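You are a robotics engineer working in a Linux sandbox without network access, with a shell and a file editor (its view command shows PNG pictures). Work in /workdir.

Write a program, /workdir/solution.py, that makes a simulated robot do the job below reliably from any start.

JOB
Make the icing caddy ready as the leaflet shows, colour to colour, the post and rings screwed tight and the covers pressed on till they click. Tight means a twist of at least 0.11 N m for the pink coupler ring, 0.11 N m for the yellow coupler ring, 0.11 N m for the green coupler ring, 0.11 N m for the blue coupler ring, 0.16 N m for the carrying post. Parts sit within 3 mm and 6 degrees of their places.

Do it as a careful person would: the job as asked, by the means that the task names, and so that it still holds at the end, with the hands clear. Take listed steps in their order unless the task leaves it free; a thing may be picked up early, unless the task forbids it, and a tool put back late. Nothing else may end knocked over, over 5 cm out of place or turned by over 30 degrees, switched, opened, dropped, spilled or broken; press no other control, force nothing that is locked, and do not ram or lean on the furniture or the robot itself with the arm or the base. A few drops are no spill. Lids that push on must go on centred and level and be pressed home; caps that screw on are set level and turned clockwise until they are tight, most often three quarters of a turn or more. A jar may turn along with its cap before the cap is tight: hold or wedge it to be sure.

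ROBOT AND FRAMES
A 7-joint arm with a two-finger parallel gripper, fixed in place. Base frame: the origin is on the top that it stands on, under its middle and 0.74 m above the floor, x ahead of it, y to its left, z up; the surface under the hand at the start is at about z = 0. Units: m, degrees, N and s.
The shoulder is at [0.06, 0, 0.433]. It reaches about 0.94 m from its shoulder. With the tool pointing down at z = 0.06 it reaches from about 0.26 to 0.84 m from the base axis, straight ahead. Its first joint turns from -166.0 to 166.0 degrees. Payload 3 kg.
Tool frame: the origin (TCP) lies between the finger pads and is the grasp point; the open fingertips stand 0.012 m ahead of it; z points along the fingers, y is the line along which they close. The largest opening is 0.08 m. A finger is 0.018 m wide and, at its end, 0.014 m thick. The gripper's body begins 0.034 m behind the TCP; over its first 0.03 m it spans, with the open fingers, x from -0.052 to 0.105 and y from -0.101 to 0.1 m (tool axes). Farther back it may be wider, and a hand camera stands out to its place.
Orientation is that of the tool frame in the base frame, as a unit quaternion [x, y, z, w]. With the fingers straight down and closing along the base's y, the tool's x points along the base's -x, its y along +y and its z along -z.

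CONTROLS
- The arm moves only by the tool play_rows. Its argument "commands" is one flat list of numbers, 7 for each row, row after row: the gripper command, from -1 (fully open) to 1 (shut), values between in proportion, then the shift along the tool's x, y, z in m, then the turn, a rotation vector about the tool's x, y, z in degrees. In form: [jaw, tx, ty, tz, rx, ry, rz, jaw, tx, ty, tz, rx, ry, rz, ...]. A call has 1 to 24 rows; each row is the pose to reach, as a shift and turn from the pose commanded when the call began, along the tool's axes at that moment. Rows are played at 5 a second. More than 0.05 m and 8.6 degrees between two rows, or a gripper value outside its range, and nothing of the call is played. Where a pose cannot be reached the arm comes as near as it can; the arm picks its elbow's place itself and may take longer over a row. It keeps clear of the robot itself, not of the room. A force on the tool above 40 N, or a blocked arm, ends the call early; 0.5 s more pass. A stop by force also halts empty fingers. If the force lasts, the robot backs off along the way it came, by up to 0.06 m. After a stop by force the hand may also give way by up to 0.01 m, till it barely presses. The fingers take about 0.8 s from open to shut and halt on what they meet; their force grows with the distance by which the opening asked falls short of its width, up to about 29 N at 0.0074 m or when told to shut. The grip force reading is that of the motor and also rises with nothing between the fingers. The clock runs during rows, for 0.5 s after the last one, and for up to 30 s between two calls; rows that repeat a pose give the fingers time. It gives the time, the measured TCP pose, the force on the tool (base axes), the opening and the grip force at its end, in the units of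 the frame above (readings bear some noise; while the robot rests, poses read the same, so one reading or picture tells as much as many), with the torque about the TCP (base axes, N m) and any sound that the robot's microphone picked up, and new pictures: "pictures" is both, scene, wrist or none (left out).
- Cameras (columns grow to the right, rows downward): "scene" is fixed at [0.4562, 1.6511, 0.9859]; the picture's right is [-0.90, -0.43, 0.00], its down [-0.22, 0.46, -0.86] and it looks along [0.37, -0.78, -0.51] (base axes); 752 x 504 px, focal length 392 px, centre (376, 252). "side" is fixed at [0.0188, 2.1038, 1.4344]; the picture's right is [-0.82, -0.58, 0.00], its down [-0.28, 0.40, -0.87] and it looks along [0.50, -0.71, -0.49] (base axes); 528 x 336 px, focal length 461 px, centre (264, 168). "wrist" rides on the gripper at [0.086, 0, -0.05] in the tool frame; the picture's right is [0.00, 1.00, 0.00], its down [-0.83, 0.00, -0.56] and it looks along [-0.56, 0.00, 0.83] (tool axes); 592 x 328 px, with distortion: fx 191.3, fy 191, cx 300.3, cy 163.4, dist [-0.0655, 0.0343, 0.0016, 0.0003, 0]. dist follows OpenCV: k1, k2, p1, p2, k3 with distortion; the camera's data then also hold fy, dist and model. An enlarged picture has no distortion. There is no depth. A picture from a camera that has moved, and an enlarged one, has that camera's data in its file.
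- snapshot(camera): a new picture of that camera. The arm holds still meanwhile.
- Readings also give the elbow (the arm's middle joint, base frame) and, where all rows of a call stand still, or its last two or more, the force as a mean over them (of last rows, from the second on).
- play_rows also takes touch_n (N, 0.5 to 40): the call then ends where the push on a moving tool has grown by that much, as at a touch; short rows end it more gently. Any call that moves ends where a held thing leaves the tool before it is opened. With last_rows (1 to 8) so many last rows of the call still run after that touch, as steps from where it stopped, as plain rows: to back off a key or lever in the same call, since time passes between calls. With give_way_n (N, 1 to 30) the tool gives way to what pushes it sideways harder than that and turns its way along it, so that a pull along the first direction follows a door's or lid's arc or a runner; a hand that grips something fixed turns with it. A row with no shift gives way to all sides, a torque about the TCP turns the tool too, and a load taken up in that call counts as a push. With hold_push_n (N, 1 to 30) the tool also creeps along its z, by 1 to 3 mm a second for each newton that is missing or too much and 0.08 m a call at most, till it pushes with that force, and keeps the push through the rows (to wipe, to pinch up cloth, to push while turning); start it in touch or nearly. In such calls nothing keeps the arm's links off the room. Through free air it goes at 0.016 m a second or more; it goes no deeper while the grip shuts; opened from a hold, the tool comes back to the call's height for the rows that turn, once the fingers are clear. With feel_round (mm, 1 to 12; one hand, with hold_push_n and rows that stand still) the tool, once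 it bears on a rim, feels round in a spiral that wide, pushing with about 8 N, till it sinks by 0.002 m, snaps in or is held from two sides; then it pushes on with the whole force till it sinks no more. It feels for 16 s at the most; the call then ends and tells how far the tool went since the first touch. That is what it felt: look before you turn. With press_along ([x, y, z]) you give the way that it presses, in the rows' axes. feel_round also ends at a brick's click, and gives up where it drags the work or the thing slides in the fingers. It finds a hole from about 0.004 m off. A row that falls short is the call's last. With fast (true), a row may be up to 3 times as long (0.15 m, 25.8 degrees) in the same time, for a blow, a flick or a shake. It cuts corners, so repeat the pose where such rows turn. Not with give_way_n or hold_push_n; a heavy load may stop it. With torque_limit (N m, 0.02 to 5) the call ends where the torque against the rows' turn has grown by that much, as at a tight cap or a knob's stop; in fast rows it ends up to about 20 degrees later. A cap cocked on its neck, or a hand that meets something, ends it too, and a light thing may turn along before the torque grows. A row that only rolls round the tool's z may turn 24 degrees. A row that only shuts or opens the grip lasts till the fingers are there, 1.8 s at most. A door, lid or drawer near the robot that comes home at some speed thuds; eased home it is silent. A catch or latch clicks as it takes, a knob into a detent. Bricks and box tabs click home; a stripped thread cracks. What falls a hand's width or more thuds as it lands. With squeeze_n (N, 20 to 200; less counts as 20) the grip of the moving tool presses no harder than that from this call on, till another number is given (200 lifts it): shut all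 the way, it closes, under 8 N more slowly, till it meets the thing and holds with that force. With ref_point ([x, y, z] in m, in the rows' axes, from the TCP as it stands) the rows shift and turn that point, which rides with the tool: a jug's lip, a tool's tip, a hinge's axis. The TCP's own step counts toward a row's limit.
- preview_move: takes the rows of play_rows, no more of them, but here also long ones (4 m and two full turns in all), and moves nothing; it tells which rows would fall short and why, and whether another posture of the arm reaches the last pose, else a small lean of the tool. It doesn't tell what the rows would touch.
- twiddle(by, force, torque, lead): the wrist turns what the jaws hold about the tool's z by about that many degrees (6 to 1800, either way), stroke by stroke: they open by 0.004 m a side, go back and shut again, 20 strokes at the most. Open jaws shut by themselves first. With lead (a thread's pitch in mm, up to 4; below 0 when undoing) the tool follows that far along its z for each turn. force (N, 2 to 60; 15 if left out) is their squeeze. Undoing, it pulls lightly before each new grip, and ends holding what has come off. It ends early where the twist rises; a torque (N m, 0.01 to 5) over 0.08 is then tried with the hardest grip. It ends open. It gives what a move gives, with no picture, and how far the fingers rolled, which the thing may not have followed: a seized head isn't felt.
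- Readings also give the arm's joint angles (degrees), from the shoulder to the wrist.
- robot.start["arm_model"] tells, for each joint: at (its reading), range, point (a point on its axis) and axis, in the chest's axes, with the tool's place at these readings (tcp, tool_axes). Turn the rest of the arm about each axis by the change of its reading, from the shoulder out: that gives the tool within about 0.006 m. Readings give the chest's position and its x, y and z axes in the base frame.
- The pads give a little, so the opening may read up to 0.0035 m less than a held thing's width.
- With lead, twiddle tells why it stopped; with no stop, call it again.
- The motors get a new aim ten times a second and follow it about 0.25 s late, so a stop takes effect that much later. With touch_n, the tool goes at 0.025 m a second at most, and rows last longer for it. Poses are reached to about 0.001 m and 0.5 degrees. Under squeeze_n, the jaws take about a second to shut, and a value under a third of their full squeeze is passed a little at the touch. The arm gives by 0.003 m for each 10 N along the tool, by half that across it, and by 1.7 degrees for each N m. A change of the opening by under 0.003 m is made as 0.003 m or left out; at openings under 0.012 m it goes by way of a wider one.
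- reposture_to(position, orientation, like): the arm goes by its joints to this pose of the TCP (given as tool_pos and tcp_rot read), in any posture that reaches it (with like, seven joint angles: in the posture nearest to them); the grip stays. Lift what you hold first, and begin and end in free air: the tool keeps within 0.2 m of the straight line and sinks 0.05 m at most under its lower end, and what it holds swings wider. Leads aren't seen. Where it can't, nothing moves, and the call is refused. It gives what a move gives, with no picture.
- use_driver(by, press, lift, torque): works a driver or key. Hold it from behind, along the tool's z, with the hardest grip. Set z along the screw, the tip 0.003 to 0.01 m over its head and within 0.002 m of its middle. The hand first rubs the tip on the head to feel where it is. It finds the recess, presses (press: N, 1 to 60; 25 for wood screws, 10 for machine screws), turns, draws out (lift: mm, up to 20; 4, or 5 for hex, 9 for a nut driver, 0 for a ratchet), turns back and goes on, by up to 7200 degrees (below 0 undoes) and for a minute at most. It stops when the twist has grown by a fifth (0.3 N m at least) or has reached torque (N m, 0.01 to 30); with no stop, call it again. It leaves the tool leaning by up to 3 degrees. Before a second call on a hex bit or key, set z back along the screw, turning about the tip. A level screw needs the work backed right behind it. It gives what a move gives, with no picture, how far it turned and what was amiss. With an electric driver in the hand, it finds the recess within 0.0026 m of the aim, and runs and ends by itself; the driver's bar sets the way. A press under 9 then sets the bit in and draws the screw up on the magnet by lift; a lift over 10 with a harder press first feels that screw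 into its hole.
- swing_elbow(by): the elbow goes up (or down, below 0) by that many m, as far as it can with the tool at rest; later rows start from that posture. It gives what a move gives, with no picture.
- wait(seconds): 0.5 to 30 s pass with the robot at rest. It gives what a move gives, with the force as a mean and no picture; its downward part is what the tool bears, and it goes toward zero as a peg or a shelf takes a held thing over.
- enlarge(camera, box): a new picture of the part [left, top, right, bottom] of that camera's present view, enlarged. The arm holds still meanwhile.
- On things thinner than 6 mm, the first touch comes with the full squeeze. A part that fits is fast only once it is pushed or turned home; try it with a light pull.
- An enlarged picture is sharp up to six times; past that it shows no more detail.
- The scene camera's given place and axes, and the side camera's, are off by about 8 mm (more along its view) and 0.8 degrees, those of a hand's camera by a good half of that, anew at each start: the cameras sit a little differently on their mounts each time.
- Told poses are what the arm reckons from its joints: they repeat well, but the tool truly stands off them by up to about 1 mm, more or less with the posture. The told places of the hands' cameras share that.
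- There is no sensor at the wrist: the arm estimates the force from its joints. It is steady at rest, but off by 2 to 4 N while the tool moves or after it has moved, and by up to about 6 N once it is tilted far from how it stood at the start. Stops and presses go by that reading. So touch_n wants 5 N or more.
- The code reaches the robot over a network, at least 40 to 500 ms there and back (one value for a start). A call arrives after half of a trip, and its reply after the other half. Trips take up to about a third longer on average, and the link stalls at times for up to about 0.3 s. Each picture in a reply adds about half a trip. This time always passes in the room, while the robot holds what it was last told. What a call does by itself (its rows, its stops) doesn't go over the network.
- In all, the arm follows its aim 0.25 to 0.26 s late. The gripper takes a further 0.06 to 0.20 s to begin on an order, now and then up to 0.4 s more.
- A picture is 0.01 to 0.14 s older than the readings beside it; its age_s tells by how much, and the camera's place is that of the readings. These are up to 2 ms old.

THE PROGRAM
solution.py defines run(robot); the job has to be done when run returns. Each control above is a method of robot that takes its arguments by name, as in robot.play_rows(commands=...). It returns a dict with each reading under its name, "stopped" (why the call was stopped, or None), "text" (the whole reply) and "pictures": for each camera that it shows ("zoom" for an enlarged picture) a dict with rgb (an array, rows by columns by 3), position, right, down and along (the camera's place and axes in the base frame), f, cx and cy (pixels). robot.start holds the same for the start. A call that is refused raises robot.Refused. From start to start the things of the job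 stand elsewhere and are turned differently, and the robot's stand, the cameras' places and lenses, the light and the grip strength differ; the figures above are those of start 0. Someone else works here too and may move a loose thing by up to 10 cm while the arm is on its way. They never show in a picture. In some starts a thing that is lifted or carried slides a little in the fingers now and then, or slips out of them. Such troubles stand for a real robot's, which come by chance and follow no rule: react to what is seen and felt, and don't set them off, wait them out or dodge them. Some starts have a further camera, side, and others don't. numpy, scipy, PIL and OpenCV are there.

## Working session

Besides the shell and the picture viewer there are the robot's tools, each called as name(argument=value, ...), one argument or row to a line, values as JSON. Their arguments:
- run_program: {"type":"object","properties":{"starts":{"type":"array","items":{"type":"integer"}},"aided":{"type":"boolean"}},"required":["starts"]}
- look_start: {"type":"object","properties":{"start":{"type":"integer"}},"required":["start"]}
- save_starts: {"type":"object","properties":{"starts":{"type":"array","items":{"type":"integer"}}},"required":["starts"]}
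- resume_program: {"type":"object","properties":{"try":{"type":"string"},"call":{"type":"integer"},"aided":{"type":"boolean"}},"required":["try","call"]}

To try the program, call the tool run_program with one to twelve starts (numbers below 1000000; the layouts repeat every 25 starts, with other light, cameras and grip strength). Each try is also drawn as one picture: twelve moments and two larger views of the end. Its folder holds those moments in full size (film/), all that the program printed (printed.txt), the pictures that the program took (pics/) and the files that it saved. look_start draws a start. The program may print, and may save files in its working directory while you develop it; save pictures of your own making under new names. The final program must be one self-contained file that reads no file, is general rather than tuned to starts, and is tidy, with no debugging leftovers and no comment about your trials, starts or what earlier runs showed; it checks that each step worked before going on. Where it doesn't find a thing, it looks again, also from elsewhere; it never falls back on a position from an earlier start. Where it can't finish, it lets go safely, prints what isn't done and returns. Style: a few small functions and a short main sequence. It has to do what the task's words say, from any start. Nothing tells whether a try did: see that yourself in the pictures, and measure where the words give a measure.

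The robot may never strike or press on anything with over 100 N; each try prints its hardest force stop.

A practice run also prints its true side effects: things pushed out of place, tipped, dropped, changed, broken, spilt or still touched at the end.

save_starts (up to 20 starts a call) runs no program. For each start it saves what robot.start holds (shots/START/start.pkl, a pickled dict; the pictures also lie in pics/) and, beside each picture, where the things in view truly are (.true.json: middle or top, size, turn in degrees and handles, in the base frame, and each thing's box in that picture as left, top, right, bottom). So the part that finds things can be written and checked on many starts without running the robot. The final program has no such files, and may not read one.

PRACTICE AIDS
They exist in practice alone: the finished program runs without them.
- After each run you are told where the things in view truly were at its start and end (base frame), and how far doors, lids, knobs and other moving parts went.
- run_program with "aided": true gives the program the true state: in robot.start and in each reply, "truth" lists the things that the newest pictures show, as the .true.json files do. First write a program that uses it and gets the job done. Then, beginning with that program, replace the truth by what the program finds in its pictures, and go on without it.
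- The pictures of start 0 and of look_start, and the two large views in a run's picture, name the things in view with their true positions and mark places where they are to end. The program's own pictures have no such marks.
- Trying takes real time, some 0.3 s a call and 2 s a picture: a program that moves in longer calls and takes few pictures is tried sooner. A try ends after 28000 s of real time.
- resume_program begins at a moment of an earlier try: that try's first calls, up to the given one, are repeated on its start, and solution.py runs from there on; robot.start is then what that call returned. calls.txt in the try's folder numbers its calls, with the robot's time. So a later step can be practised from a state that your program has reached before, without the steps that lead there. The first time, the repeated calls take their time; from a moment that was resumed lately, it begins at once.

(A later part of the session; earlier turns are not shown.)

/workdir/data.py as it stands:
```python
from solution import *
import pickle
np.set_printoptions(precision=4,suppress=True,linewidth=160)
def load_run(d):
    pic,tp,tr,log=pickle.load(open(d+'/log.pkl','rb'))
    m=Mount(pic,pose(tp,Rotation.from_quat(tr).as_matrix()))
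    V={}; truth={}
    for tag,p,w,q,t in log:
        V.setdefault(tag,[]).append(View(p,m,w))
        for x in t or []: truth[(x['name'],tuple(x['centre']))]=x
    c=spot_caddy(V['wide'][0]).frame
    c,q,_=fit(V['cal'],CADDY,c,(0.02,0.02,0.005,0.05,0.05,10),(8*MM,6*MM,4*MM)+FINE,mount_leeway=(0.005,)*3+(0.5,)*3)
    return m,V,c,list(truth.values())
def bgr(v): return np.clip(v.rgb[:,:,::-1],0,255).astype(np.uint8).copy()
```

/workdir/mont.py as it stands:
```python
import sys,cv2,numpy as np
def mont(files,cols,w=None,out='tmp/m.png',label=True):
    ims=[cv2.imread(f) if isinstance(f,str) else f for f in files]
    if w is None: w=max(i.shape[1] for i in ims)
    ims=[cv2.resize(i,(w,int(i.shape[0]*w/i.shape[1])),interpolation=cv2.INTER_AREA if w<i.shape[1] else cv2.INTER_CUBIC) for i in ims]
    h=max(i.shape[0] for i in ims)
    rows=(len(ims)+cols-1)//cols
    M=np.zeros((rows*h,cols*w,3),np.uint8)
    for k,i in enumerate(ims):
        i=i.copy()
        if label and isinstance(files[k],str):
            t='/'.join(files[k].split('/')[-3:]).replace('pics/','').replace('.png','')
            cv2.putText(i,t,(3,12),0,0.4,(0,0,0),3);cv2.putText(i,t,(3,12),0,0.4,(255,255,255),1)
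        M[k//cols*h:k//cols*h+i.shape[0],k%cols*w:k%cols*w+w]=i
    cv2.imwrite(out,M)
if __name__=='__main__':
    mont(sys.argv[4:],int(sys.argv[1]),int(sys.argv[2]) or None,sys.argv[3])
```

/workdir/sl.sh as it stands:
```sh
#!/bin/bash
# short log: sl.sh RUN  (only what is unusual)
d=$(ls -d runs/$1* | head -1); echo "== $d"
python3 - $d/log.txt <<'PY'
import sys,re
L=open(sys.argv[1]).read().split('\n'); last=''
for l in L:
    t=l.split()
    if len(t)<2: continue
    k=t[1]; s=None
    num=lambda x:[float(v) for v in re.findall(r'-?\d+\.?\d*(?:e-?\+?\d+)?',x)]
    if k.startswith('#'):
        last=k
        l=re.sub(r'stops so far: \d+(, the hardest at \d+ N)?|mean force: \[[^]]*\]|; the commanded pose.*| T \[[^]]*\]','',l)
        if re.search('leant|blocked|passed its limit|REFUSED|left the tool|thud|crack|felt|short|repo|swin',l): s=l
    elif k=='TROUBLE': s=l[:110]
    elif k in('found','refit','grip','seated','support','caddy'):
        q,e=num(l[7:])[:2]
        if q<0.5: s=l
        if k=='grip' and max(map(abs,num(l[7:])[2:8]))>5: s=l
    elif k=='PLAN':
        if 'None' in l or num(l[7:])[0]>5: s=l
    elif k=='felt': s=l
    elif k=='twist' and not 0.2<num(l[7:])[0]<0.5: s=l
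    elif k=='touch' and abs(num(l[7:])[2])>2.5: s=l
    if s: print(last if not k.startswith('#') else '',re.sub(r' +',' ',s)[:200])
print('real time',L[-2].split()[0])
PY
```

```bash
cd /workdir && cat src/h_cell.py src/i_move.py src/j_hand.py
```

```text
# ---------------------------------------------------------------- going about and looking

WANTED = ([("bottle", colour) for colour in COLOURS] + [("post", None)]
          + [(kind, colour) for kind in ("ring", "cover") for colour in COLOURS] + [("tip", None)] * 4)
TOOL_CLOUD = np.vstack(box_points(HAND, 20 * MM) + finger_clouds(0.08, 0.02) + finger_clouds(0, 0.02))
ALL_ROUND = np.arange(0, 360, 15)


def even_rows(poses):
    """Poses along a dense way, about as far apart as rows may be."""
    steps = np.maximum(norm(np.diff(poses[:, :3, 3], axis=0)) / 0.03, norm(turn_between(poses[:-1], poses[1:])) / 5.5)
    kept = np.flatnonzero(np.diff(np.floor(np.append(0, np.cumsum(steps)))))
    stops = poses[np.unique([0, *kept + 1, len(poses) - 1])]
    return [row for first, last in zip(stops, stops[1:]) for row in line_of_poses(first, last, 0.043)]


class Cell:
    """The robot at its table: it finds its bearings, travels without touching and looks at things."""

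    def __init__(self, robot):
        self.robot, self.arm = robot, Arm(robot)
        self.mount = Mount(robot.start["pictures"]["wrist"], self.arm.tool)
        self.world = self.held = self.grip = self.plan = None

    def heights_needed(self, way, poses):
        """How high the tool has to be at each pose of a way to pass over everything."""
        if self.world is None:
            return np.full(len(poses), 0.4)
        relief, cloud = self.world.relief([self.held]), TOOL_CLOUD
        if self.held:
            cloud = np.vstack([cloud, carry(self.grip, self.held.shape.skin[::20])])
        points = carry(poses, cloud)
        lacks = np.maximum(relief.top(points, 15) + 0.025, 0 if self.held else 0.13) - points[..., 2]
        return poses[:, 2, 3] + np.maximum(lacks.max(1), 0.04 - self.arm.kinematics.headroom(way, relief))

    def travel(self, goal, joints):
        """Rises, crosses over as the joints would take it, and comes straight down to a pose."""
        arm = self.arm
        way = np.linspace(arm.joints, joints, 3 + int(np.abs(joints - arm.joints).max()))
        poses, shares = arm.kinematics.chain(way)[0], np.linspace(0, 1, len(way))[:, None]
        poses[:, :3, 3] += (1 - shares) * (arm.tool - poses[0])[:3, 3] + shares * (goal - poses[-1])[:3, 3]
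        heights = np.maximum(poses[:, 2, 3], ndimage.maximum_filter1d(self.heights_needed(way, poses), 15))
        poses[:, 2, 3] = np.minimum(np.maximum.accumulate(heights), np.maximum.accumulate(heights[::-1])[::-1])
        rise = [*line_of_poses(arm.tool, poses[0], 0.04), poses[0], poses[0]] * bool(arm.off(poses[0]) > 2 * MM)
        arm.play([*rise, *even_rows(poses), poses[-1], poses[-1]])
        arm.check_free()
        if arm.off(poses[-1]) > 0.03:
            arm.swing(shifted(poses[-1], Z * max(0, 0.32 - poses[-1, 2, 3])), joints)
        elif abs(arm.joints - joints)[2] > 15 and self.world and arm.kinematics.headroom(joints[None], self.world.relief()) < 0.1:
            arm.raise_elbow()
        if arm.off(goal) > 3 * MM:
            arm.reach(goal)

    def picture(self, target, size):
        """An enlarged picture that takes in so large a thing at a point."""
        local = carry(inverse(self.arm.tool), target)
        zoom = np.clip(1.7 * norm(local - self.mount.told[:3, 3]) / size, 1, 5)
        reply = self.robot.enlarge(camera="wrist", box=self.mount.box(local, zoom))
        return View(reply["pictures"]["zoom"], self.mount, self.arm.width)

    def look(self, target, directions, distance, size, rolls=ALL_ROUND, across=X):
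        """A picture of a point from the first of some directions that suits the arm, or None."""
        options = grid(range(len(directions)), rolls, (12, 22, 32))
        back = unit(np.array(directions, float))[options[:, 0].astype(int)]
        right = unit(np.cross(across, back))
        eyes = pose(target + distance * back, np.stack([np.cross(right, -back), right, -back], -1))
        hands = eyes @ turn(Z, options[:, 1]) @ turn(Y, options[:, 2]) @ pose(-self.mount.told[:3, 3])
        relief = self.world.relief() if self.world else Relief(np.eye(4), np.zeros(MAP_SIZE[::-1], np.float32))
        costs, joints = hand_costs(self.arm.kinematics, relief, hands, 0.08)
        costs[relief.room(hands, TOOL_CLOUD, (15,), 0.02) == 0] = np.inf
        costs += options[:, 0] + np.abs(joints - self.arm.joints).sum(1) / 150 + np.abs(options[:, 2] - 22) / 30
        if not np.isfinite(costs.min()):
            return None
        self.travel(hands[costs.argmin()], joints[costs.argmin()])
        return self.picture(target, size)

    def look_down(self, target, distance=0.42, size=0.28, **how):
        """A picture from above, or from nearer the robot where the arm cannot get there."""
        inward = -unit(target * [1, 1, 0])
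        return self.look(target, [Z + slant * inward for slant in (0, 0.15, 0.3, 0.5, 0.8)], distance, size, **how)

    def find_bearings(self):
        """Finds the caddy and the leaflet, and corrects the camera's mount on the way."""
        ahead, views = heading(self.arm.tool[:3, 3]), []
        for bearing in ahead + np.array([0, -45, 45, -90, 90]):
            target = around(bearing, 0.55)
            wide = self.look_down(target, 0.6, 1.1, rolls=(-20, 0, 20), across=-unit(target))
            if wide and (found := spot_caddy(wide)).quality > 0.6:
                break
        else:
            raise Trouble("the caddy was not found")
        caddy = found.frame
        for roll, x, y in ((270, 0, 0), (270, 0, -0.5), (270, 0, 0.35), (180, -0.4, -0.1), (90, 0, -0.4), (0, 0.4, -0.1)):
            views.append(self.look(caddy[:3, 3], [caddy[:3, :3] @ (x, y, 1)], 0.4, 0.28,
                                   rolls=roll + np.arange(-30, 31, 15), across=caddy[:3, 0]))
        views = [view for view in views if view]
        caddy = fit(views, CADDY, caddy, (0.02, 0.02, 0.005, 0.05, 0.05, 10), (8 * MM, 6 * MM, 4 * MM) + FINE,
                    mount_leeway=(0.005,) * 3 + (0.5,) * 3).frame
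        board = shifted(caddy, -Z * caddy[2, 3])
        wood = views[0].project(carry(board, grid(spaced(-0.2, 0.2, 0.01), (-0.1, -0.08, 0.07), [BOARD_TOP])))
        hue = np.median(views[0].sample(wood[None], views[0].hsv)[..., 0])
        self.world = World(caddy, spot_leaflet([wide] + views, board).frame, hue, read_labels(views[0], caddy, hue))

    def missing(self):
        return list((collections.Counter(WANTED)
                     - collections.Counter((part.kind, part.colour) for part in self.world.parts)).elements())

    def take_stock(self, views, on_caddy):
        """Brings the list of loose parts up to date from pictures taken from above."""
        world = self.world
        finder = Finder(views, world, [view.cover(world.fixtures(not on_caddy), 2 * MM) for view in views])
        for part in sorted(world.parts, key=lambda part: not part.place):
            if not part.place and any(view.shows(view.project(part.middle), border=40) for view in views):
                found = finder.near(part, [part.frame])
                if found.quality > 0.45:
                    part.frame = found.frame
                elif found.evidence < -3:
                    world.parts.remove(part)
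                    continue
            finder.leave_out(part)
        for (kind, colour), count in collections.Counter(self.missing()).items():
            for found in finder.search(kind, colour, world.tiles(), count):
                part = Part(kind, colour, found.frame)
                doubted = any(other.kind == kind and norm(other.middle - part.middle) < 0.01 for other in world.blanks)
                dbg("found", part, found.quality, found.evidence, part.middle, lean(part.frame), doubted)  #D
                if found.quality > (0.55 if doubted else 0.35):
                    world.parts.append(part)
                    finder.leave_out(part)

    def scan(self, middle, offsets):
        """Takes stock from above some points of the board; after a loss also of what lies on the caddy."""
        axes = self.world.board[:3, :3]
        targets = [[*middle[:2], BOARD_TOP] + axes[:, :2] @ offset for offset in offsets]
        views = [view for target in targets if (view := self.look_down(target, rolls=(0, 180), across=axes[:, 0]))]
        self.take_stock(views, on_caddy=False)
        if self.missing() and self.world.blanks:
            self.take_stock(views, on_caddy=True)

    def survey(self, side):
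        """Looks over the whole table in a zigzag."""
        xs = np.arange(0.47, -0.55, -0.11)
        self.scan(self.world.board[:3, 3], [(x, 0.01 + side * 0.05 * (-1) ** index) for index, x in enumerate(xs)])

    def look_round(self, point):
        self.scan(point, [(0, 0.06), (0.03, -0.07), (-0.05, 0)])


# ---------------------------------------------------------------- planning the next move

Hold = collections.namedtuple("Hold", "cost hand joints opening")
Plan = collections.namedtuple("Plan", "cost part grip pick put place")

# Ways to take a part: its grips, the gap beside each finger and how far askew the hand comes down.
Style = collections.namedtuple("Style", "grips gap skews")
PLAIN = [Style(grips_of, GAP, [0]), Style(grips_of, 3.5 * MM, [0])]
AWKWARD = [Style(end_grips_of, 4 * MM, [0]), Style(grips_of, 10 * MM, [-24, -12, 12, 24]),
           Style(grips_of, 18 * MM, [-48, -36, 36, 48])]

# The lean of a part that lies, and how far out of plumb it may be let go and still right itself.
LYING = {"post": 88.3, "bottle": 90, "tip": 107, "ring": 90, "cover": 90}
RIGHTS_ITSELF = {"post": (0,), "bottle": (0, 7.5), "tip": (0, 12, 24), "ring": (0, 15, 30, 42), "cover": (0, 7.5, 15)}


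def spins(kind):
    """The turns about its axis that leave a part looking the same."""
    return turn(Z, np.arange(0, 360, 90 if kind == "bottle" else 15))


def ways_to_pick(cell, part, style, relief):
    """For each grip that can take a part where it is, the best way to do so."""
    skewed = pose(part.middle) @ turn(Z, style.skews) @ pose(-part.middle) @ part.frame
    frames = skewed[:, None] @ spins(part.kind)
    extra = np.repeat(np.abs(style.skews) / 8, frames.shape[1])
    best = best_hands(cell.arm.kinematics, relief, frames.reshape(-1, 4, 4), style.grips(part.kind), extra, style.gap)
    overhangs = part.kind == "bottle" and lean(part.frame) > 45
    return {grip: Hold(cost + grip.cost + 3 * (overhangs and grip.width < 0.03), hand, joints, grip.width + 2 * style.gap)
            for grip, (cost, hand, joints) in best.items()}


def plan_carry(cell, part, picks, relief, goals, extra=0, most=60):
    """The best way to take a part to one of some poses with a single grip, or None."""
    grips = [grip for grip in picks if (lean(goals @ grip.frame) > 115).any()]
    grips = sorted(grips, key=lambda grip: picks[grip].cost + (180 - lean(goals @ grip.frame).max()) / 30)[:most]
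    puts = best_hands(cell.arm.kinematics, relief, goals, grips, extra)
    plans = [Plan(picks[grip].cost + put[0], part, grip, picks[grip], Hold(*put, grip.width + 2 * GAP), None)
             for grip, put in puts.items()]
    return min(plans, key=lambda plan: plan.cost, default=None)


def free_spots(relief, near, count=4):
    """Level places with room round them, within easy reach and near a point."""
    spots = carry(relief.board, grid(spaced(-0.51, 0.51, 0.015), spaced(-0.17, 0.12, 0.015), [0]))
    spots[:, 2] = relief.top(spots)
    rings = spots[:, None] + around(np.arange(0, 360, 20), np.arange(0.01, 0.121, 0.01)[:, None]).reshape(-1, 3)
    steps = (relief.top(rings, 5) - rings[..., 2]).reshape(len(spots), 12, -1)
    level = np.cumprod((np.abs(steps) < MM).all(2), 1).sum(1) * 0.01
    room = np.cumprod((steps < 5 * MM).all(2), 1).sum(1) * 0.01
    far = np.maximum(0, np.abs(norm(spots) - 0.58) - 0.1)
    merits = room + 0.5 * np.minimum(level, 0.07) - 0.05 * norm(spots - near) - 0.3 * far
    merits[(level < 0.025) | (spots[:, 2] > BOARD_TOP + MM)] = -np.inf
    for _ in range(count):
        best = merits.argmax()
        if np.isfinite(merits[best]):
            yield spots[best]
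        merits[norm(spots - spots[best]) < 0.08] = -np.inf


def stances(part, tilt, misses):
    """Poses in which to let a part go so that it comes to rest at a tilt, and how far each is off."""
    misses = np.unique(np.outer((-1, 1), misses))
    frames = [grounded(part.shape, turn(Y, tilt + miss) @ pose(-part.shape.middle * bool(tilt)), 0) for miss in misses]
    return np.array(frames), np.abs(misses)


def plan_standing(cell, part, picks, relief, spots):
    """The best way to stand a part upright on one of some free spots."""
    frames, misses = stances(part, 0, RIGHTS_ITSELF[part.kind])
    goals = pose(spots)[:, None, None] @ turn(Z, ALL_ROUND[::2, None]) @ frames
    extra = misses / 10 + 0.2 * np.arange(len(spots))[:, None, None] + np.zeros(goals.shape[:3])
    return plan_carry(cell, part, picks, relief, goals.reshape(-1, 4, 4), extra.ravel(), most=30)


def plan_laying(cell, part, picks, relief, spots):
    """The best way to lay a part down on a free spot so that it can be turned upright from there."""
    tilt = LYING[part.kind]
    frames, misses = stances(part, tilt, (0, 12) if lean(part.frame) > 130 else (0,))
    goals = pose(spots)[:, None, None, None] @ turn(Z, ALL_ROUND[::2, None, None]) @ frames[:, None] @ turn(Z, (0, 180))
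    righting = sorted((grip for grip in grips_of(part.kind) if 37 < tilt - grip.tilt < 53), key=lambda grip: grip.cost)
    rests = goals[:, :, misses.argmin()].reshape(-1, 4, 4)
    onward = [hand_costs(cell.arm.kinematics, relief, rests @ grip.frame, grip.width + 2 * GAP)[0] for grip in righting[:8]]
    onward = np.reshape(onward, (-1, *goals.shape[:2], 1, 2)).min((0, 4))[..., None]
    extra = onward + misses[:, None] / 10 + np.zeros(goals.shape[:4])
    return plan_carry(cell, part, picks, relief, goals.reshape(-1, 4, 4), extra.ravel(), most=20)


def plan_move(cell, part, style, place=None):
    """How to bring a part to a place or else to a spot where it is easier to take; None if there is no way."""
    world, options = cell.world, []
    picks = ways_to_pick(cell, part, style, world.relief())
    if not picks:
        return None
    if place:
        goal = shifted(world.home(part.kind, place), Z * SEATS[part.kind].rest)
        if direct := plan_carry(cell, part, picks, world.relief([part]), goal @ spins(part.kind)):
            options.append((direct.cost, direct._replace(place=place)))
    if not options or direct.cost > 7:
        relief = world.relief([part], filled=True)
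        spots = np.array(list(free_spots(relief, part.middle)))
        for planner, toll in ((plan_standing, 4), (plan_laying, 5 if part.kind == "cover" else 9)):
            if plan := planner(cell, part, picks, relief, spots):
                options.append((plan.cost + toll, plan))
    dbg("options", part, place, style.gap, [round(cost, 1) for cost, _ in options])  #D
    return min(options, key=lambda option: option[0], default=(0, None))[1]


def blockers(cell, part):
    """The loose parts that are in the way of the best grip on a part."""
    world = cell.world
    others = [other for other in world.loose() if other is not part and norm(other.middle - part.middle) < 0.3]
    holds = sorted(ways_to_pick(cell, part, PLAIN[0], world.relief(others)).values(), key=lambda hold: hold.cost)
    return [other for hold in holds[:1] for other in others
            if np.isinf(hand_costs(cell.arm.kinematics, world.floor.with_parts([other]), hold.hand[None], hold.opening)[0])]


def choose_move(cell, wishes):
    """The plainest move that furthers one of some wishes, each of them a part and a place for it."""
    plain = ((part, style, place) for style in PLAIN for part, place in wishes)
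    clearing = ((other, style) for part, _ in wishes for other in blockers(cell, part) for style in PLAIN)
    awkward = ((part, style) for style in AWKWARD for part, _ in wishes)
    plans = (plan_move(cell, *attempt) for attempt in itertools.chain(plain, clearing, awkward))
    return next(filter(None, plans), None)


def hemmed_in_later(cell):
    """The loose parts that the hand could no longer take once the caddy is filled."""
    world = cell.world
    return [part for part in world.loose() if part.kind not in ("post", "bottle") and norm(part.middle - world.caddy[:3, 3]) < 0.35
            and not ways_to_pick(cell, part, PLAIN[0], world.relief(set(world.loose()) - {part}, filled=True))]


# ---------------------------------------------------------------- picking up and putting down

def in_front_of(world, view, part):
    """The mask of the other parts that stand between the camera and a part."""
    others = [other for other in world.parts if other is not part and not (other.place and other.place == part.place)]
    return view.covered_by(others, part.middle)


def refit(cell, part, view):
    """Fits a loose part anew in a close picture, either way round if that is in doubt."""
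    finder = Finder([view], cell.world, [in_front_of(cell.world, view, part)])
    other_way = part.frame @ pose(part.shape.middle) @ turn(Y, 180) @ pose(-part.shape.middle)
    found = finder.near(part, [part.frame] + [other_way] * part.doubtful)
    dbg("refit", part, found.quality, found.evidence, (carry(found.frame, part.shape.middle) - part.middle) * 1e3, turn_between(part.frame, found.frame))  #D
    if found.quality > 0.4:
        round_from_above = part.kind != "bottle" and abs(found.frame[2, 2]) > 0.95
        part.frame, part.doubtful = spun_like(found.frame, part.frame) if round_from_above else found.frame, False
    elif found.evidence < -3:
        cell.world.forget(part)
        raise Trouble(f"the {part} is no longer where it was")


def look_into(cell, part):
    """Looks along a lying part's axis to see at which end its mouth is."""
    axis = unit(part.frame[:3, 2] * [1, 1, 0])
    directions = [Z + slant * sign * axis for slant in (0.9, 0.6) for sign in (-1, 1)]
    if view := cell.look(part.middle, directions, 0.22, 0.1, across=np.cross(axis, Z)):
        refit(cell, part, view)
    part.doubtful = False


def check_room(cell, hand, planned):
    """Makes sure that there is room for a hand pose that a picture has corrected."""
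    change = apart(hand, planned.hand)
    costs, _ = hand_costs(cell.arm.kinematics, cell.world.relief([cell.held]), hand[None], planned.opening, most_slant=80)
    if change > 0.06 or change > 6 * MM and np.isinf(costs[0]):
        raise Trouble("things lie otherwise than was planned for")


def pick(cell, plan):
    """Takes a last look at a part from just above it, and grips it."""
    arm, part, expected = cell.arm, plan.part, plan.part.frame
    arm.set_width(plan.pick.opening)
    cell.travel(shifted(plan.pick.hand, Z * 0.055), plan.pick.joints)
    refit(cell, part, cell.picture(part.middle, part.shape.length + 0.05))
    hand = part.frame @ inverse(expected) @ plan.pick.hand
    check_room(cell, hand, plan.pick)
    arm.reach(shifted(hand, Z * 0.03))
    arm.move(hand, touch_n=9)
    if arm.off(hand) > 4 * MM:
        raise Trouble(f"the hand met something on its way down to the {part}")
    cell.grip = shifted(plan.grip.inverse, (inverse(arm.tool) @ hand)[:3, 3] * [1, 0, 1])
    arm.shut()
    if not arm.holds(plan.grip.width):
        raise Trouble(f"the fingers did not get the {part}")
    cell.held, cell.plan = part, plan


def see_grip(cell, view):
    """Finds how the held part sits in the fingers: it may have slid or swung down."""
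    part, expected, across = cell.held, view.tool @ cell.grip, view.tool[:3, 1]
    down = unit(np.cross(across, np.cross(across, Z)))
    axes, leeway = np.column_stack([np.cross(across, down), across, down]), (1.5 * MM, MM, 4 * MM, 0.5, 8, 0.5)
    hidden = view.covered_by([other for other in cell.world.parts if other is not part], view.tool[:3, 3])
    fits = []
    for slides, swings in (((0, 4), (0,)), ((0, 4, 8, 12), (-24, -12, 0, 12, 24))):
        guesses = [nudged(expected, np.append(slide * MM * down, swing * across), view.tool[:3, 3])
                   for slide, swing in grid(slides, swings)]
        fits += [fit([view], part.shape, guess, leeway, FINE, [hidden], axes) for guess in guesses]
        found = max(fits, key=lambda one: one.evidence)
        if found.quality > 0.6:
            break
    dbg("grip", part, found.quality, found.evidence, (carry(found.frame, part.shape.middle) - carry(expected, part.shape.middle)) * 1e3, turn_between(expected, found.frame))  #D
    if found.quality < 0.35 or not cell.arm.holds(cell.plan.grip.width):
        raise Trouble(f"the {part} has shifted in the fingers")
    cell.grip, part.frame = inverse(view.tool) @ found.frame, found.frame


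def let_go(cell):
    cell.held.frame, cell.held = cell.arm.tool @ cell.grip, None
    cell.arm.withdraw(cell.plan.put.opening)


def set_down(cell, plan):
    """Puts the held part down on the free spot that a plan ends at."""
    arm, part, goal = cell.arm, cell.held, plan.put.hand @ plan.grip.inverse
    cell.travel(shifted(plan.put.hand, Z * 0.03), plan.put.joints)
    see_grip(cell, cell.picture(carry(arm.tool @ cell.grip, part.shape.middle), part.shape.length + 0.04))
    hand = goal @ inverse(cell.grip)
    check_room(cell, hand, plan.put)
    arm.reach(shifted(hand, Z * 8 * MM))
    arm.move(shifted(hand, -Z * MM), 2 * MM, touch_n=7)
    let_go(cell)
    tilt = LYING[part.kind] if lean(goal) > 60 else 0
    across, anchor = np.cross(Z, goal[:3, 2]) if tilt else goal[:3, 1], part.shape.middle * bool(tilt)
    resting = pose(carry(goal, anchor)) @ turn(Z, heading(across) - 90) @ turn(Y, tilt) @ pose(-anchor)
    part.frame = grounded(part.shape, resting, cell.world.floor.top(carry(goal, anchor)))


def empty_hand(cell):
    """Puts a part that is still held back where it came from, and leaves the hand open and clear."""
    arm, part = cell.arm, cell.held
    if part and arm.holds(cell.plan.grip.width):
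        hand, before = cell.plan.pick.hand, cell.plan.pick.hand @ cell.plan.grip.inverse
        arm.move(shifted(arm.tool, Z * 0.02))
        cell.travel(shifted(hand, Z * 0.03), cell.plan.pick.joints)
        arm.move(hand, 3 * MM, touch_n=7)
        let_go(cell)
        part.frame = before
    else:
        if part:
            part.frame, cell.held = arm.tool @ cell.grip, None
            cell.world.forget(part)
        arm.withdraw(arm.width + 2 * GAP * (arm.jaw == 1))
```

```bash
cd /workdir && cat src/k_seat.py src/l_main.py; cat t4.py ov.py
```

```text
# ---------------------------------------------------------------- putting parts in their places

SUPPORTS = {"tip": "bottle", "ring": "tip", "cover": "tip"}

# For what is screwed: how high above its foot and how wide it is gripped, its thread's pitch in mm,
# and the twist in N m that counts as tight.
Thread = collections.namedtuple("Thread", "height width pitch twist")
THREADS = {"post": Thread(116 * MM, 32 * MM, 1.25, 0.16), "ring": Thread(20.5 * MM, 35 * MM, 2.5, 0.11)}


def see_placed(world, view, part, guess, leeway):
    """Fits as much of a part on the caddy as shows above its pocket or its ring."""
    ring = part.kind == "tip" and world.placed("ring", part.place)
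    level = ring.frame[2, 3] + ring.shape.length if ring else CADDY_TOP
    shape = part.shape.above(level + 2 * MM - guess[2, 3])
    return fit([view], shape, guess, leeway, FINE, [in_front_of(world, view, part)])


def see_home(world, view, kind, place):
    """A part's home as a picture shows it, by the edges of what the part goes on."""
    if kind not in SUPPORTS:
        found = fit([view], CADDY, world.caddy, (2 * MM, 2 * MM, MM, 0.05, 0.05, 0.2), FINE, [view.covered_by(world.parts)])
        dbg("caddy", found.quality, found.evidence, (found.frame - world.caddy)[:3, 3] * 1e3)  #D
        if found.evidence < -8:
            raise Trouble("the caddy is not where it was")
        return found.frame @ inverse(world.caddy) @ world.home(kind, place)
    support = world.placed(SUPPORTS[kind], place)
    found = see_placed(world, view, support, support.frame, (1.5 * MM, 1.5 * MM, 0.2 * MM, 0.2, 0.2, 2))
    dbg("support", support, found.quality, found.evidence, (found.frame - support.frame)[:3, 3] * 1e3)  #D
    if found.evidence < -8:
        support.done = False
        raise Trouble(f"the {support} is not in its place")
    if found.evidence > 3:
        world.align(place, found.frame)
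    return world.home(kind, place)


def hand_for(cell, goal):
    """The tool's pose that brings the held part to a pose, turning it as little as may be."""
    now, square = cell.arm.tool @ cell.grip, goal @ spins("bottle")
    goal = square[norm(turn_between(now, square)).argmin()] if cell.held.kind == "bottle" else spun_like(goal, now)
    return goal @ inverse(cell.grip)


def lower_onto(cell, plan):
    """Lines the held part up over its place, lowers it till it rests there and lets go."""
    arm, part, seat = cell.arm, cell.held, SEATS[plan.part.kind]
    entry = Z * (seat.entry - seat.rest)
    cell.travel(shifted(plan.put.hand, entry + Z * 16 * MM), plan.put.joints)
    view = cell.picture((arm.tool @ cell.grip)[:3, 3], part.shape.length + 0.08)
    see_grip(cell, view)
    hand = hand_for(cell, shifted(see_home(cell.world, view, part.kind, plan.place), Z * seat.rest))
    check_room(cell, hand, plan.put)
    arm.reach(shifted(hand, entry + Z * 5 * MM))
    arm.sounds = ""
    arm.move(shifted(hand, -Z * 5 * MM), 3 * MM, touch_n=7)
    dbg("touch", (arm.tool - hand)[:3, 3] * 1e3, arm.reply["ft_force"])  #D
    if (arm.tool - hand)[2, 3] > 4 * MM:
        arm.play([arm.tool] * 3, hold_push_n=8, feel_round=4, press_along=(-arm.tool[2, :3]).tolist())
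        dbg("felt", (arm.tool - hand)[:3, 3] * 1e3)  #D
    if (arm.tool - hand)[2, 3] > 4 * MM:
        arm.move(shifted(arm.tool, entry))
        raise Trouble(f"the {part} did not go into its place")
    part.place = plan.place
    let_go(cell)


def views_of(cell, point, size):
    """Pictures of a point on the caddy: from where the hand is, and then from other sides."""
    yield cell.picture(point, size)
    axes = cell.world.caddy[:3, :3]
    for side in (1, -1):
        directions = [axes @ (x, side * y, 1) for y in (0.6, 0.3) for x in (0, -0.3, 0.3)]
        if view := cell.look(point, directions, 0.25, size, across=axes[:, 0]):
            yield view


def inspect(cell, part):
    """Makes sure that a part stands upright at its place, and tells how far above its home."""
    world, rest = cell.world, SEATS[part.kind].rest
    home = spun_like(world.home(part.kind, part.place), part.frame)
    for view in views_of(cell, carry(home, part.shape.middle), part.shape.length + 0.05):
        fits = [see_placed(world, view, part, shifted(home, Z * height), (3 * MM, 3 * MM, 3 * MM, 3, 3, 3))
                for height in {0, rest}]
        found = max(fits, key=lambda one: one.evidence)
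        *aside, height = (found.frame - home)[:3, 3]
        dbg("seated", part, found.quality, found.evidence, (found.frame - home)[:3, 3] * 1e3, lean(found.frame))  #D
        if found.quality > 0.45 and norm(aside) < 3.5 * MM and -3 * MM < height < rest + 3 * MM and lean(found.frame) < 5:
            part.frame = spun_like(shifted(home, Z * np.clip(height, 0, rest)), found.frame)
            world.align(part.place, found.frame)
            return height
    part.place, part.done, part.frame = None, False, found.frame
    if found.quality < 0.45:
        world.forget(part)
    raise Trouble(f"the {part} is not in its place")


def free_turn(cell, hand, opening):
    """The pose and joints from which the open hand can turn farthest clockwise, and by how much."""
    hands = hand @ turn(Z, np.arange(0, 360, 7.5))
    costs, joints = hand_costs(cell.arm.kinematics, cell.world.relief(), hands, opening)
    goes_on = np.isfinite(costs + np.roll(costs, -1)) & (np.abs(joints - np.roll(joints, -1, 0))[:, 6] < 20)
    steps = np.cumprod([np.roll(goes_on, -count) for count in range(36)], 0).sum(0)
    if steps.max() < 4:
        raise Trouble("there is no room to turn")
    first = np.argmax(steps - np.abs(joints - cell.arm.joints).sum(1) / 1000 - np.minimum(costs, 9) / 20)
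    return hands[first], joints[first], 7.5 * steps[first]


def turn_back(arm, start, opening):
    """Opens, turns back to the start of a stroke and grips again. Tells how long the stroke was."""
    angle = wrap(-turn_between(start, arm.tool)[2] - 135) + 135
    arm.set_width(opening)
    poses = [arm.tool, *start @ turn(Z, spaced(angle, 0, 22)), start, start, start]
    arm.play(poses, [arm.jaw] * (len(poses) - 2) + [1, 1])
    arm.jaw = 1.0
    arm.check_free()
    return angle


def twist_felt(arm, opening):
    """Turns on slowly and opens: tells how much twist the part bore."""
    borne = arm.play(arm.tool @ turn(Z, [5, 10, 15, 20, 25, 25]))["ft_torque"][2]
    arm.open(opening)
    dbg("twist", borne - arm.reply["ft_torque"][2])  #D
    return borne - arm.reply["ft_torque"][2]


def screw(cell, part):
    """Turns a part clockwise, stroke by stroke, till it bears the twist that is asked for."""
    arm, thread, home = cell.arm, THREADS[part.kind], cell.world.home(part.kind, part.place)
    opening, to_go = thread.width + 9 * MM, 360 * SEATS[part.kind].rest / (thread.pitch * MM)
    start, joints, stroke = free_turn(cell, pose([*part.frame[:2, 3], home[2, 3] + thread.height]) @ hand_down(0), opening)
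    arm.set_width(opening)
    cell.travel(start, joints)
    arm.shut()
    while to_go > -720 and arm.holds(thread.width):
        stopped = arm.play(arm.tool @ turn(Z, spaced(0, stroke, 15)[1:]), hold_push_n=4, torque_limit=0.25)["stopped"]
        to_go -= max(turn_back(arm, start, opening), 30)
        dbg("screw", part, stroke, to_go)  #D
        if stopped or to_go < -45:
            if twist_felt(arm, opening) > thread.twist + 0.04:
                return arm.withdraw(opening)
            turn_back(arm, start, opening)
    raise Trouble(f"the {part} did not get tight")


def press(cell, part):
    """Presses a cover down with the shut fingertips till it clicks."""
    arm = cell.arm
    hands = pose(carry(part.frame, Z * part.shape.length) + Z * 18 * MM) @ hand_down(ALL_ROUND)
    costs, joints = hand_costs(arm.kinematics, cell.world.relief(), hands, 0)
    best = np.argmin(costs + np.abs(joints - arm.joints).sum(1) / 150)
    arm.set_width(0)
    cell.travel(hands[best], joints[best])
    for depth in np.arange(10, 26, 2.5) * MM:
        if home := "snap" in arm.sounds or arm.reply["ft_force"][2] > 32:
            break
        arm.move(shifted(hands[best], -Z * depth), 2 * MM)
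    dbg("pressed", part, depth, arm.sounds, arm.reply["ft_force"])  #D
    arm.reach(shifted(hands[best], Z * 0.02))
    arm.open(0.05)
    if not home:
        raise Trouble(f"the {part} did not click")


def make_fast(cell, part):
    """Checks that a part sits in its place, and screws or presses it home if it is of that kind."""
    inspect(cell, part)
    if SEATS[part.kind].rest:
        (press if part.kind == "cover" else screw)(cell, part)
        if inspect(cell, part) > 2.5 * MM:
            raise Trouble(f"the {part} stands too high")
    part.done = True


# ---------------------------------------------------------------- the job

MOST_STEPS, MOST_TROUBLES = 150, 30


def find_missing(cell):
    """Looks over the whole table, from one side and then from the other, while parts are missing."""
    for side in (1, -1):
        if cell.missing():
            cell.survey(side)


def carry_out(cell, plan):
    dbg("PLAN", plan.part, plan.place, plan.cost, plan.grip.tilt, plan.grip.width, plan.pick.opening, plan.part.middle, lean(plan.part.frame))  #D
    if plan.part.doubtful and 60 < lean(plan.part.frame) < 120:
        return look_into(cell, plan.part)
    pick(cell, plan)
    (lower_onto if plan.place else set_down)(cell, plan)


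def next_plan(cell, kind, places):
    """A move toward filling one of some places with a kind of part, or None."""
    world = cell.world
    if kind == "post" and (plan := choose_move(cell, [(part, None) for part in hemmed_in_later(cell)])):
        return plan
    if all(part.kind != kind for part in world.loose()):
        find_missing(cell)
    parts = sorted((part for part in world.loose() if part.kind == kind),
                   key=lambda part: (lean(part.frame) < 45, norm(part.middle - world.caddy[:3, 3])))
    return choose_move(cell, [(part, part.colour or places[0]) for part in parts])


def take_step(cell):
    """Does the next thing that is due in the leaflet's order. Tells whether there is more to do."""
    world = cell.world
    for kind, places in PLACES.items():
        parts = {place: world.placed(kind, place) for place in places}
        if unfinished := [part for part in parts.values() if part and not part.done]:
            make_fast(cell, unfinished[0])
            return True
        if empty := [place for place in places if not parts[place]]:
            if plan := next_plan(cell, kind, empty):
                carry_out(cell, plan)
            return plan is not None
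    look_over(cell)
    return False


def look_over(cell):
    """Takes the hand well clear of the caddy and checks that all still stands."""
    world = cell.world
    cell.look(world.caddy[:3, 3] + Z * 0.08, [world.caddy[:3, :3] @ (0, y, 1) for y in (0.4, 0.2, 0)], 0.36, 0.3,
              rolls=(90, 270), across=world.caddy[:3, 0])
    for part in [part for part in world.parts if part.kind in ("post", "cover")]:
        inspect(cell, part)


def recover(cell):
    """Gets the hand empty after a trouble and looks at how things now lie there."""
    cell.arm.kinematics.shunned.append(cell.arm.aim)
    empty_hand(cell)
    cell.look_round(cell.arm.tool[:3, 3])
    find_missing(cell)


def assemble(cell):
    """Takes step after step, recovering from troubles, till all is done or nothing more can be."""
    troubles, upset = 0, False
    for _ in range(MOST_STEPS):
        try:
            save_state(cell, "step", upset=upset)  #D
            if upset:
                recover(cell)
            elif cell.world is None:
                cell.find_bearings()
                find_missing(cell)
            elif not take_step(cell):
                return
            upset = False
        except (Trouble, cell.robot.Refused) as trouble:
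            dbg("TROUBLE", trouble)  #D
            print("Trouble:", trouble)
            troubles, upset = troubles + 1, cell.world is not None
            if troubles > MOST_TROUBLES:
                return


def left_undone(world):
    return [f"{kind} ({place})" for kind, places in PLACES.items() for place in places
            if not (world and (part := world.placed(kind, place)) and part.done)]


def run(robot):
    robot = Logged(robot)  #D
    cell = resumed(robot)  #F cell = Cell(robot)
    assemble(cell)
    if undone := left_undone(cell.world):
        with contextlib.suppress(Trouble, robot.Refused):
            empty_hand(cell)
        print("Not done:", ", ".join(undone))
    else:
        print("The caddy is ready.")
# offline walk-through of the planner: t4.py STATE...
import time,sys,pickle,solution
from solution import *
import os
solution.dbg=(lambda *a:print("       ",*a)) if os.environ.get("V") else (lambda *a:None)
for f in sys.argv[1:]:
  cell=load_state(Cell,None,pickle.load(open(f,'rb'))); W=cell.world; print(f,cell.missing())
  solution.find_missing=lambda c:None
  for step in range(60):
    todo=[(k,[p for p in ps if not W.placed(k,p)]) for k,ps in PLACES.items()]; todo=[t for t in todo if t[1]]
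    if not todo: print('  all placed in',step,'moves'); break
    t=time.time(); pl=next_plan(cell,*todo[0]); t=time.time()-t
    if not pl: print('  STUCK',todo[0],[(str(p),p.middle,lean(p.frame)) for p in W.loose() if p.kind==todo[0][0]]); break
    p=pl.part; g=pl.put.hand@pl.grip.inverse
    if os.environ.get("V") or not pl.place or pl.cost>5 or t>8: print('  %-13s r%.2f lean%4.0f -> %-6s cost %4.1f tilt %4d w %d/%d pick lean %2.0f put lean %2.0f/%3.0f %.1fs'%(p,norm(p.middle),lean(p.frame),pl.place,pl.cost,pl.grip.tilt,pl.grip.width*1e3,pl.pick.opening*1e3,180-lean(pl.pick.hand),180-lean(pl.put.hand),lean(g),t),flush=True)
    if pl.place: p.place=pl.place; p.frame=W.home(p.kind,p.place); continue
    tilt=LYING[p.kind] if lean(g)>60 else 0
    across, anchor = np.cross(Z, g[:3, 2]) if tilt else g[:3, 1], p.shape.middle * bool(tilt)
    p.frame=grounded(p.shape,pose(carry(g, anchor)) @ turn(Z, heading(across) - 90) @ turn(Y, tilt) @ pose(-anchor),W.floor.top(carry(g,anchor)))
from solution import *
import util, pickle, glob
def state(path):
    return load_state(Cell,None,pickle.load(open(path,'rb')))
def view(cell,path,width):
    return View(util.load(path),cell.mount,width)
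def image(v,k=2):
    return cv2.resize(np.clip(v.rgb[:,:,::-1],0,255).astype(np.uint8),None,fx=k,fy=k,interpolation=cv2.INTER_CUBIC)
def draw(im,v,shape,frame,col=(0,0,255),k=2):
    _,px,_=v.edges(shape,frame)
    for q in px: cv2.circle(im,tuple(((q+0.5)*k*8-4).astype(int)),8,col,-1,cv2.LINE_AA,3)
def sheet(ims,cols=2,path='tmp/a.png'):
    while len(ims)%cols: ims.append(ims[0]*0)
    cv2.imwrite(path,np.vstack([np.hstack(ims[i:i+cols]) for i in range(0,len(ims),cols)]))
```

```bash
cd /workdir && for s in 3 7 11 12; do ./sl.sh 019_start$s/ 2>/dev/null || ./sl.sh 019_start$s; done 2>&1 | cut -c1-220; ls runs/019_start7 runs/019_start7/pics | head -60
```

```text
== runs/019_start3/calls.txt
== runs/019_start3
#40  111 found pink bottle 0.34 -27.8 [0.62 0.09 0.05] 0.00659 False
#61  472 found pink bottle 0.381 -6.71 [0.63 0.09 0.05] 0.00579 False
real time 487
== runs/019_start7/calls.txt
== runs/019_start7
#41  99 found pink bottle 0.318 -29 [ 0.85 -0.02 0.06] 0.00184 False
#41  141 found blue bottle 0.39 -3.73 [ 0.7 -0.04 0.06] 0.00454 False
#41  474 found tip 0.469 17.8 [0.61 0.34 0.02] 107 False
#62  528 found pink bottle 0.257 -41.3 [ 0.83 -0.01 0.04] 90 False
real time 553
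== runs/019_start11/calls.txt
== runs/019_start11
  66 #22 play 24r j-1.00 [403.6 58.6 12.6] [ 22.6 -10.6 -130.5] -> t54.0 [-93. 355. 357.3] F [0.2, -2.3, -1.9] w80.1 q [161 -18 -40 143 -26 70 -8] out of reach, approached as far as the arm can: row 24
  67 #23 play 8r j-1.00 [-18. 95.5 -15.6] [ 6.6 0.7 -33.9] -> t54.8 [-92.9 355. 357.3] F [0.2, -2.2, -1.9] w80.1 q [161 -18 -40 143 -26 70 -8] out of reach, approached as far as the arm can: row 1 (row
  67 #24 reposture_to {} REFUSED it found no way there; nothing moved
real time 67
== runs/019_start12/calls.txt
== runs/019_start12
#39  144 found yellow bottle 0.404 1.48 [0.71 0.03 0.06] 0.00357 False
#39  155 found green bottle 0.117 -47.3 [0.59 0.36 0.04] 90 False
real time 495
runs/019_start7:
calls.txt
film
film.png
log.txt
pics
printed.txt
solution.py
state_0063.pkl

runs/019_start7/pics:
000_scene.json
000_scene.png
000_side.json
000_side.png
000_wrist.json
000_wrist.png
002_zoom.json
002_zoom.png
006_zoom.json
006_zoom.png
010_zoom.json
010_zoom.png
015_zoom.json
015_zoom.png
019_zoom.json
019_zoom.png
025_zoom.json
025_zoom.png
029_zoom.json
029_zoom.png
031_zoom.json
031_zoom.png
034_zoom.json
034_zoom.png
036_zoom.json
036_zoom.png
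039_zoom.json
039_zoom.png
041_zoom.json
041_zoom.png
044_zoom.json
044_zoom.png
046_zoom.json
046_zoom.png
050_zoom.json
050_zoom.png
053_zoom.json
053_zoom.png
057_zoom.json
057_zoom.png
059_zoom.json
059_zoom.png
062_zoom.json
062_zoom.png
064_zoom.json
064_zoom.png
067_zoom.json
067_zoom.png
069_zoom.json
```

```bash
cd /workdir && grep -v '#[0-9]* pla' runs/019_start7/log.txt | cut -c1-140 | head -70; python3 mont.py 3 592 tmp/a.png runs/019_start7/pics/0{29,31,34,36,39,41}_zoom.png
```

```text
     7 #2 pic
    15 #5 pic
    21 #8 pic
    29 #12 pic
    35 #15 pic
    48 #19 pic
    49 mount [-3.27  2.41 -5.68] [ 0.27  0.01 -0.23] {'pink': -0.138, 'yellow': -0.058, 'green': 0.058, 'blue': 0.138} 32.4
    55 #22 pic
    58 #24 pic
    62 #26 pic
    66 #28 pic
    70 #30 pic
    73 #32 pic
    77 #34 pic
    81 #36 pic
    90 #39 pic
    94 #41 pic
    99 found pink bottle 0.318 -29 [ 0.85 -0.02  0.06] 0.00184 False
   119 found yellow bottle 0.631 79.9 [0.82 0.12 0.06] 0.0124 False
   131 found green bottle 0.636 84.5 [ 0.76 -0.14  0.06] 0.00418 False
   141 found blue bottle 0.39 -3.73 [ 0.7  -0.04  0.06] 0.00454 False
   365 found post 0.572 54.4 [0.61 0.01 0.01] 88.3 False
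   376 found pink ring 0.742 114 [0.3  0.41 0.02] 0.000555 False
   399 found yellow ring 0.765 85.5 [0.59 0.44 0.02] 0.00177 False
   409 found green ring 0.76 76.4 [0.55 0.49 0.02] 0.00171 False
   417 found blue ring 0.795 88.5 [0.43 0.36 0.02] 0.000934 False
   425 found pink cover 0.707 66.3 [0.36 0.26 0.03] 90 False
   435 found yellow cover 0.735 64.7 [0.32 0.48 0.03] 90 False
   442 found green cover 0.743 74.1 [0.65 0.34 0.03] 90 False
   447 found blue cover 0.741 101 [0.38 0.51 0.03] 90 False
   474 found tip 0.718 110 [ 0.85 -0.09  0.03] 0.000884 False
   474 found tip 0.714 71.8 [0.76 0.26 0.03] 0.000114 False
   474 found tip 0.665 62.3 [0.91 0.05 0.03] 0.00223 False
   474 found tip 0.469 17.8 [0.61 0.34 0.02] 107 False
   499 #44 pic
   501 #46 pic
   504 #48 pic
   506 #50 pic
   509 #52 pic
   511 #54 pic
   514 #56 pic
   517 #58 pic
   519 #60 pic
   522 #62 pic
   528 found pink bottle 0.257 -41.3 [ 0.83 -0.01  0.04] 90 False
   541 found tip 0.667 92.4 [0.42 0.24 0.03] 0.000708 False
   553 missing [('bottle', 'pink')]
   553 STATE 63
```

View /workdir/tmp/a.png

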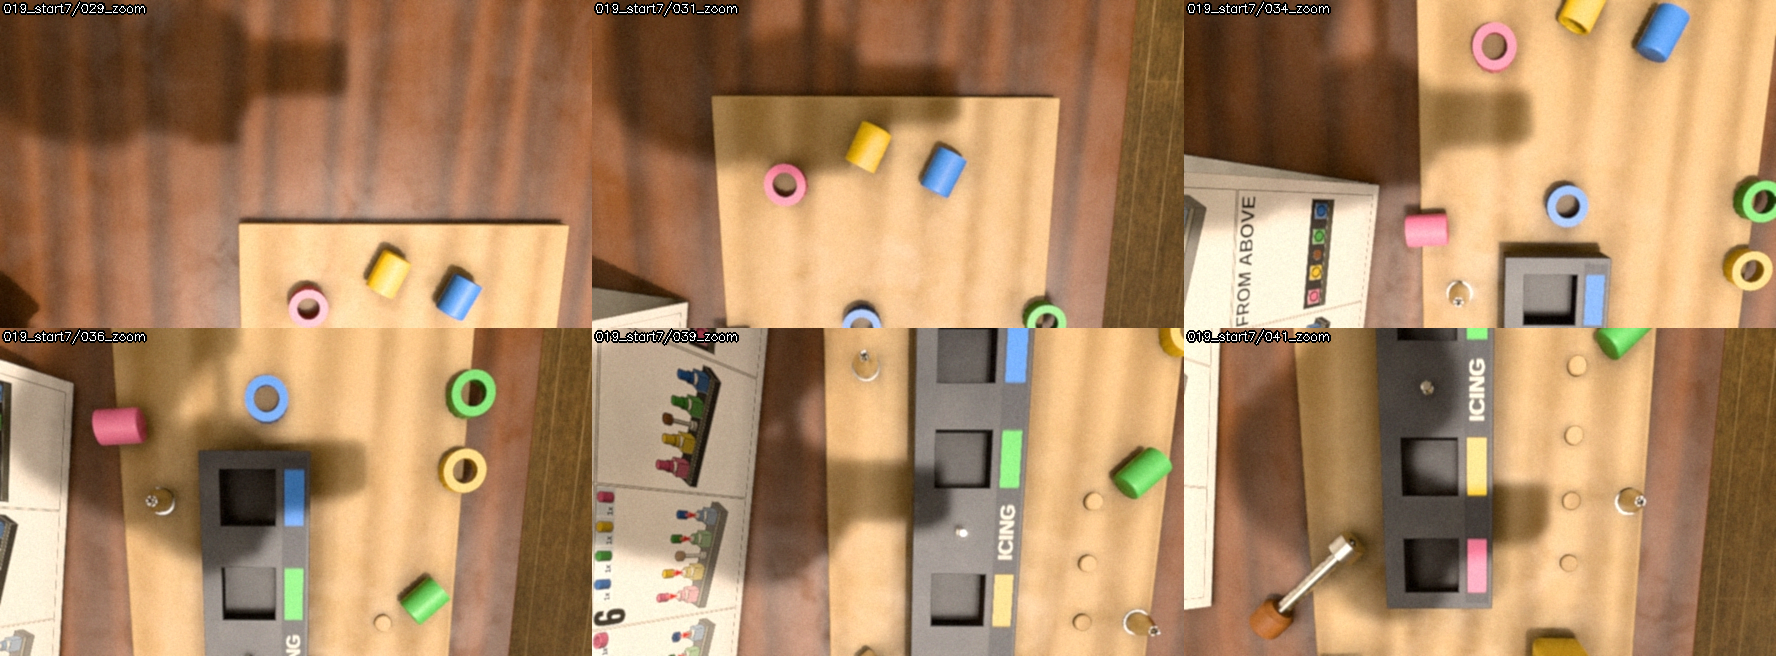

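```bash
cd /workdir && ls runs/019_start7/pics/*.png | tr '\n' ' ' | sed 's#runs/019_start7/pics/##g'; python3 mont.py 2 800 tmp/a.png runs/019_start7/pics/0{44,46,50,53}_zoom.png; cat util.py t2.py | head -60
```

```text
000_scene.png 000_side.png 000_wrist.png 002_zoom.png 006_zoom.png 010_zoom.png 015_zoom.png 019_zoom.png 025_zoom.png 029_zoom.png 031_zoom.png 034_zoom.png 036_zoom.png 039_zoom.png 041_zoom.png 044_zoom.png 046_zoom.png 050_zoom.png 053_zoom.png 057_zoom.png 059_zoom.png 062_zoom.png 064_zoom.png 067_zoom.png 069_zoom.png 071_zoom.png 074_zoom.png 076_zoom.png 078_zoom.png import json,cv2,numpy as np
from scipy.spatial.transform import Rotation as Rot
def load(f):
    f=f.replace('.png','').replace('.json','')
    p=json.load(open(f+'.json')); p={k:(np.array(v,float) if isinstance(v,list) else v) for k,v in p.items()}
    p['rgb']=cv2.imread(f+'.png')[:,:,::-1].copy(); return p
def ray(p,uv):
    uv=np.atleast_2d(np.array(uv,float)); x=(uv[:,0]-p['cx'])/p['f']; y=(uv[:,1]-p['cy'])/p['f']
    return p['along']+x[:,None]*p['right']+y[:,None]*p['down']
def onplane(p,uv,n,d):
    r=ray(p,uv); n=np.array(n,float); t=(d-p['position']@n)/(r@n); return p['position']+r*t[:,None]
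from data import *
import time,sys
from mont import mont
def draw(v,parts):
    im=bgr(v)
    for p in parts:
        _,px,_=v.edges(p.shape,p.frame)
        for u in px: cv2.circle(im,(int(u[0]*16),int(u[1]*16)),8,(255,0,255) if p.colour!='pink' else (0,255,0),-1,shift=4)
    return im
if __name__=='__main__':
  for s in sys.argv[1:]:
    m,V,c,t=load_run(f'runs/006_start{s}')
    board=pose(c[:3,3]*[1,1,0])@turn(Z,heading(c[:3,0]))
    t0=time.time()
    L=spot_leaflet(V['wide']+V['survey'],board)
    v=V['cal'][0]
    pts=carry(board,grid(spaced(-0.2,0.2,0.01),(-0.08,-0.1,0.07),[BOARD_TOP]))
    hue=np.median(v.sample(v.project(pts)[None],v.hsv)[0,:,0])
    W=World(c,L.frame,hue)
    print('start',s,'leaflet',(inverse(board)@L.frame)[:3,3],wrap(heading(L.frame[:3,0])-heading(board[:3,0])),L.quality,'hue',hue,time.time()-t0)
    F=Finder(V['survey'],W,[])
    for kind in ('bottle','post','ring','cover','tip'):
        for colour in (COLOURS if kind not in('post','tip') else [None]):
            t0=time.time()
            r=F.search(kind,colour,W.tiles(),5 if kind=='tip' else 2)
            n=4 if kind=='tip' else 1
            for f in r[:n]:
                p=Part(kind,colour,f.frame); W.parts.append(p); F.leave_out(p)
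                tt=[x for x in t if kind in x['name'].split()[-1] and (not colour or colour in x['name'])]
                e=min(tt,key=lambda x:norm(np.array(x['centre'])-p.middle)) if tt else None
                print('  %-14s q %.2f ev %4.0f lean %3.0f'%(p,f.quality,f.evidence,lean(f.frame)),((p.middle-e['centre'])*1e3).round(1) if e else p.middle,e and e['tilt'],'| next',[(round(g.quality,2).item(),round(g.evidence)) for g in r[n:]],'%.1fs'%(time.time()-t0))
    mont([draw(v,W.parts) for v in V['survey'][:9]],3,592,f'tmp/d{s}.png')
```

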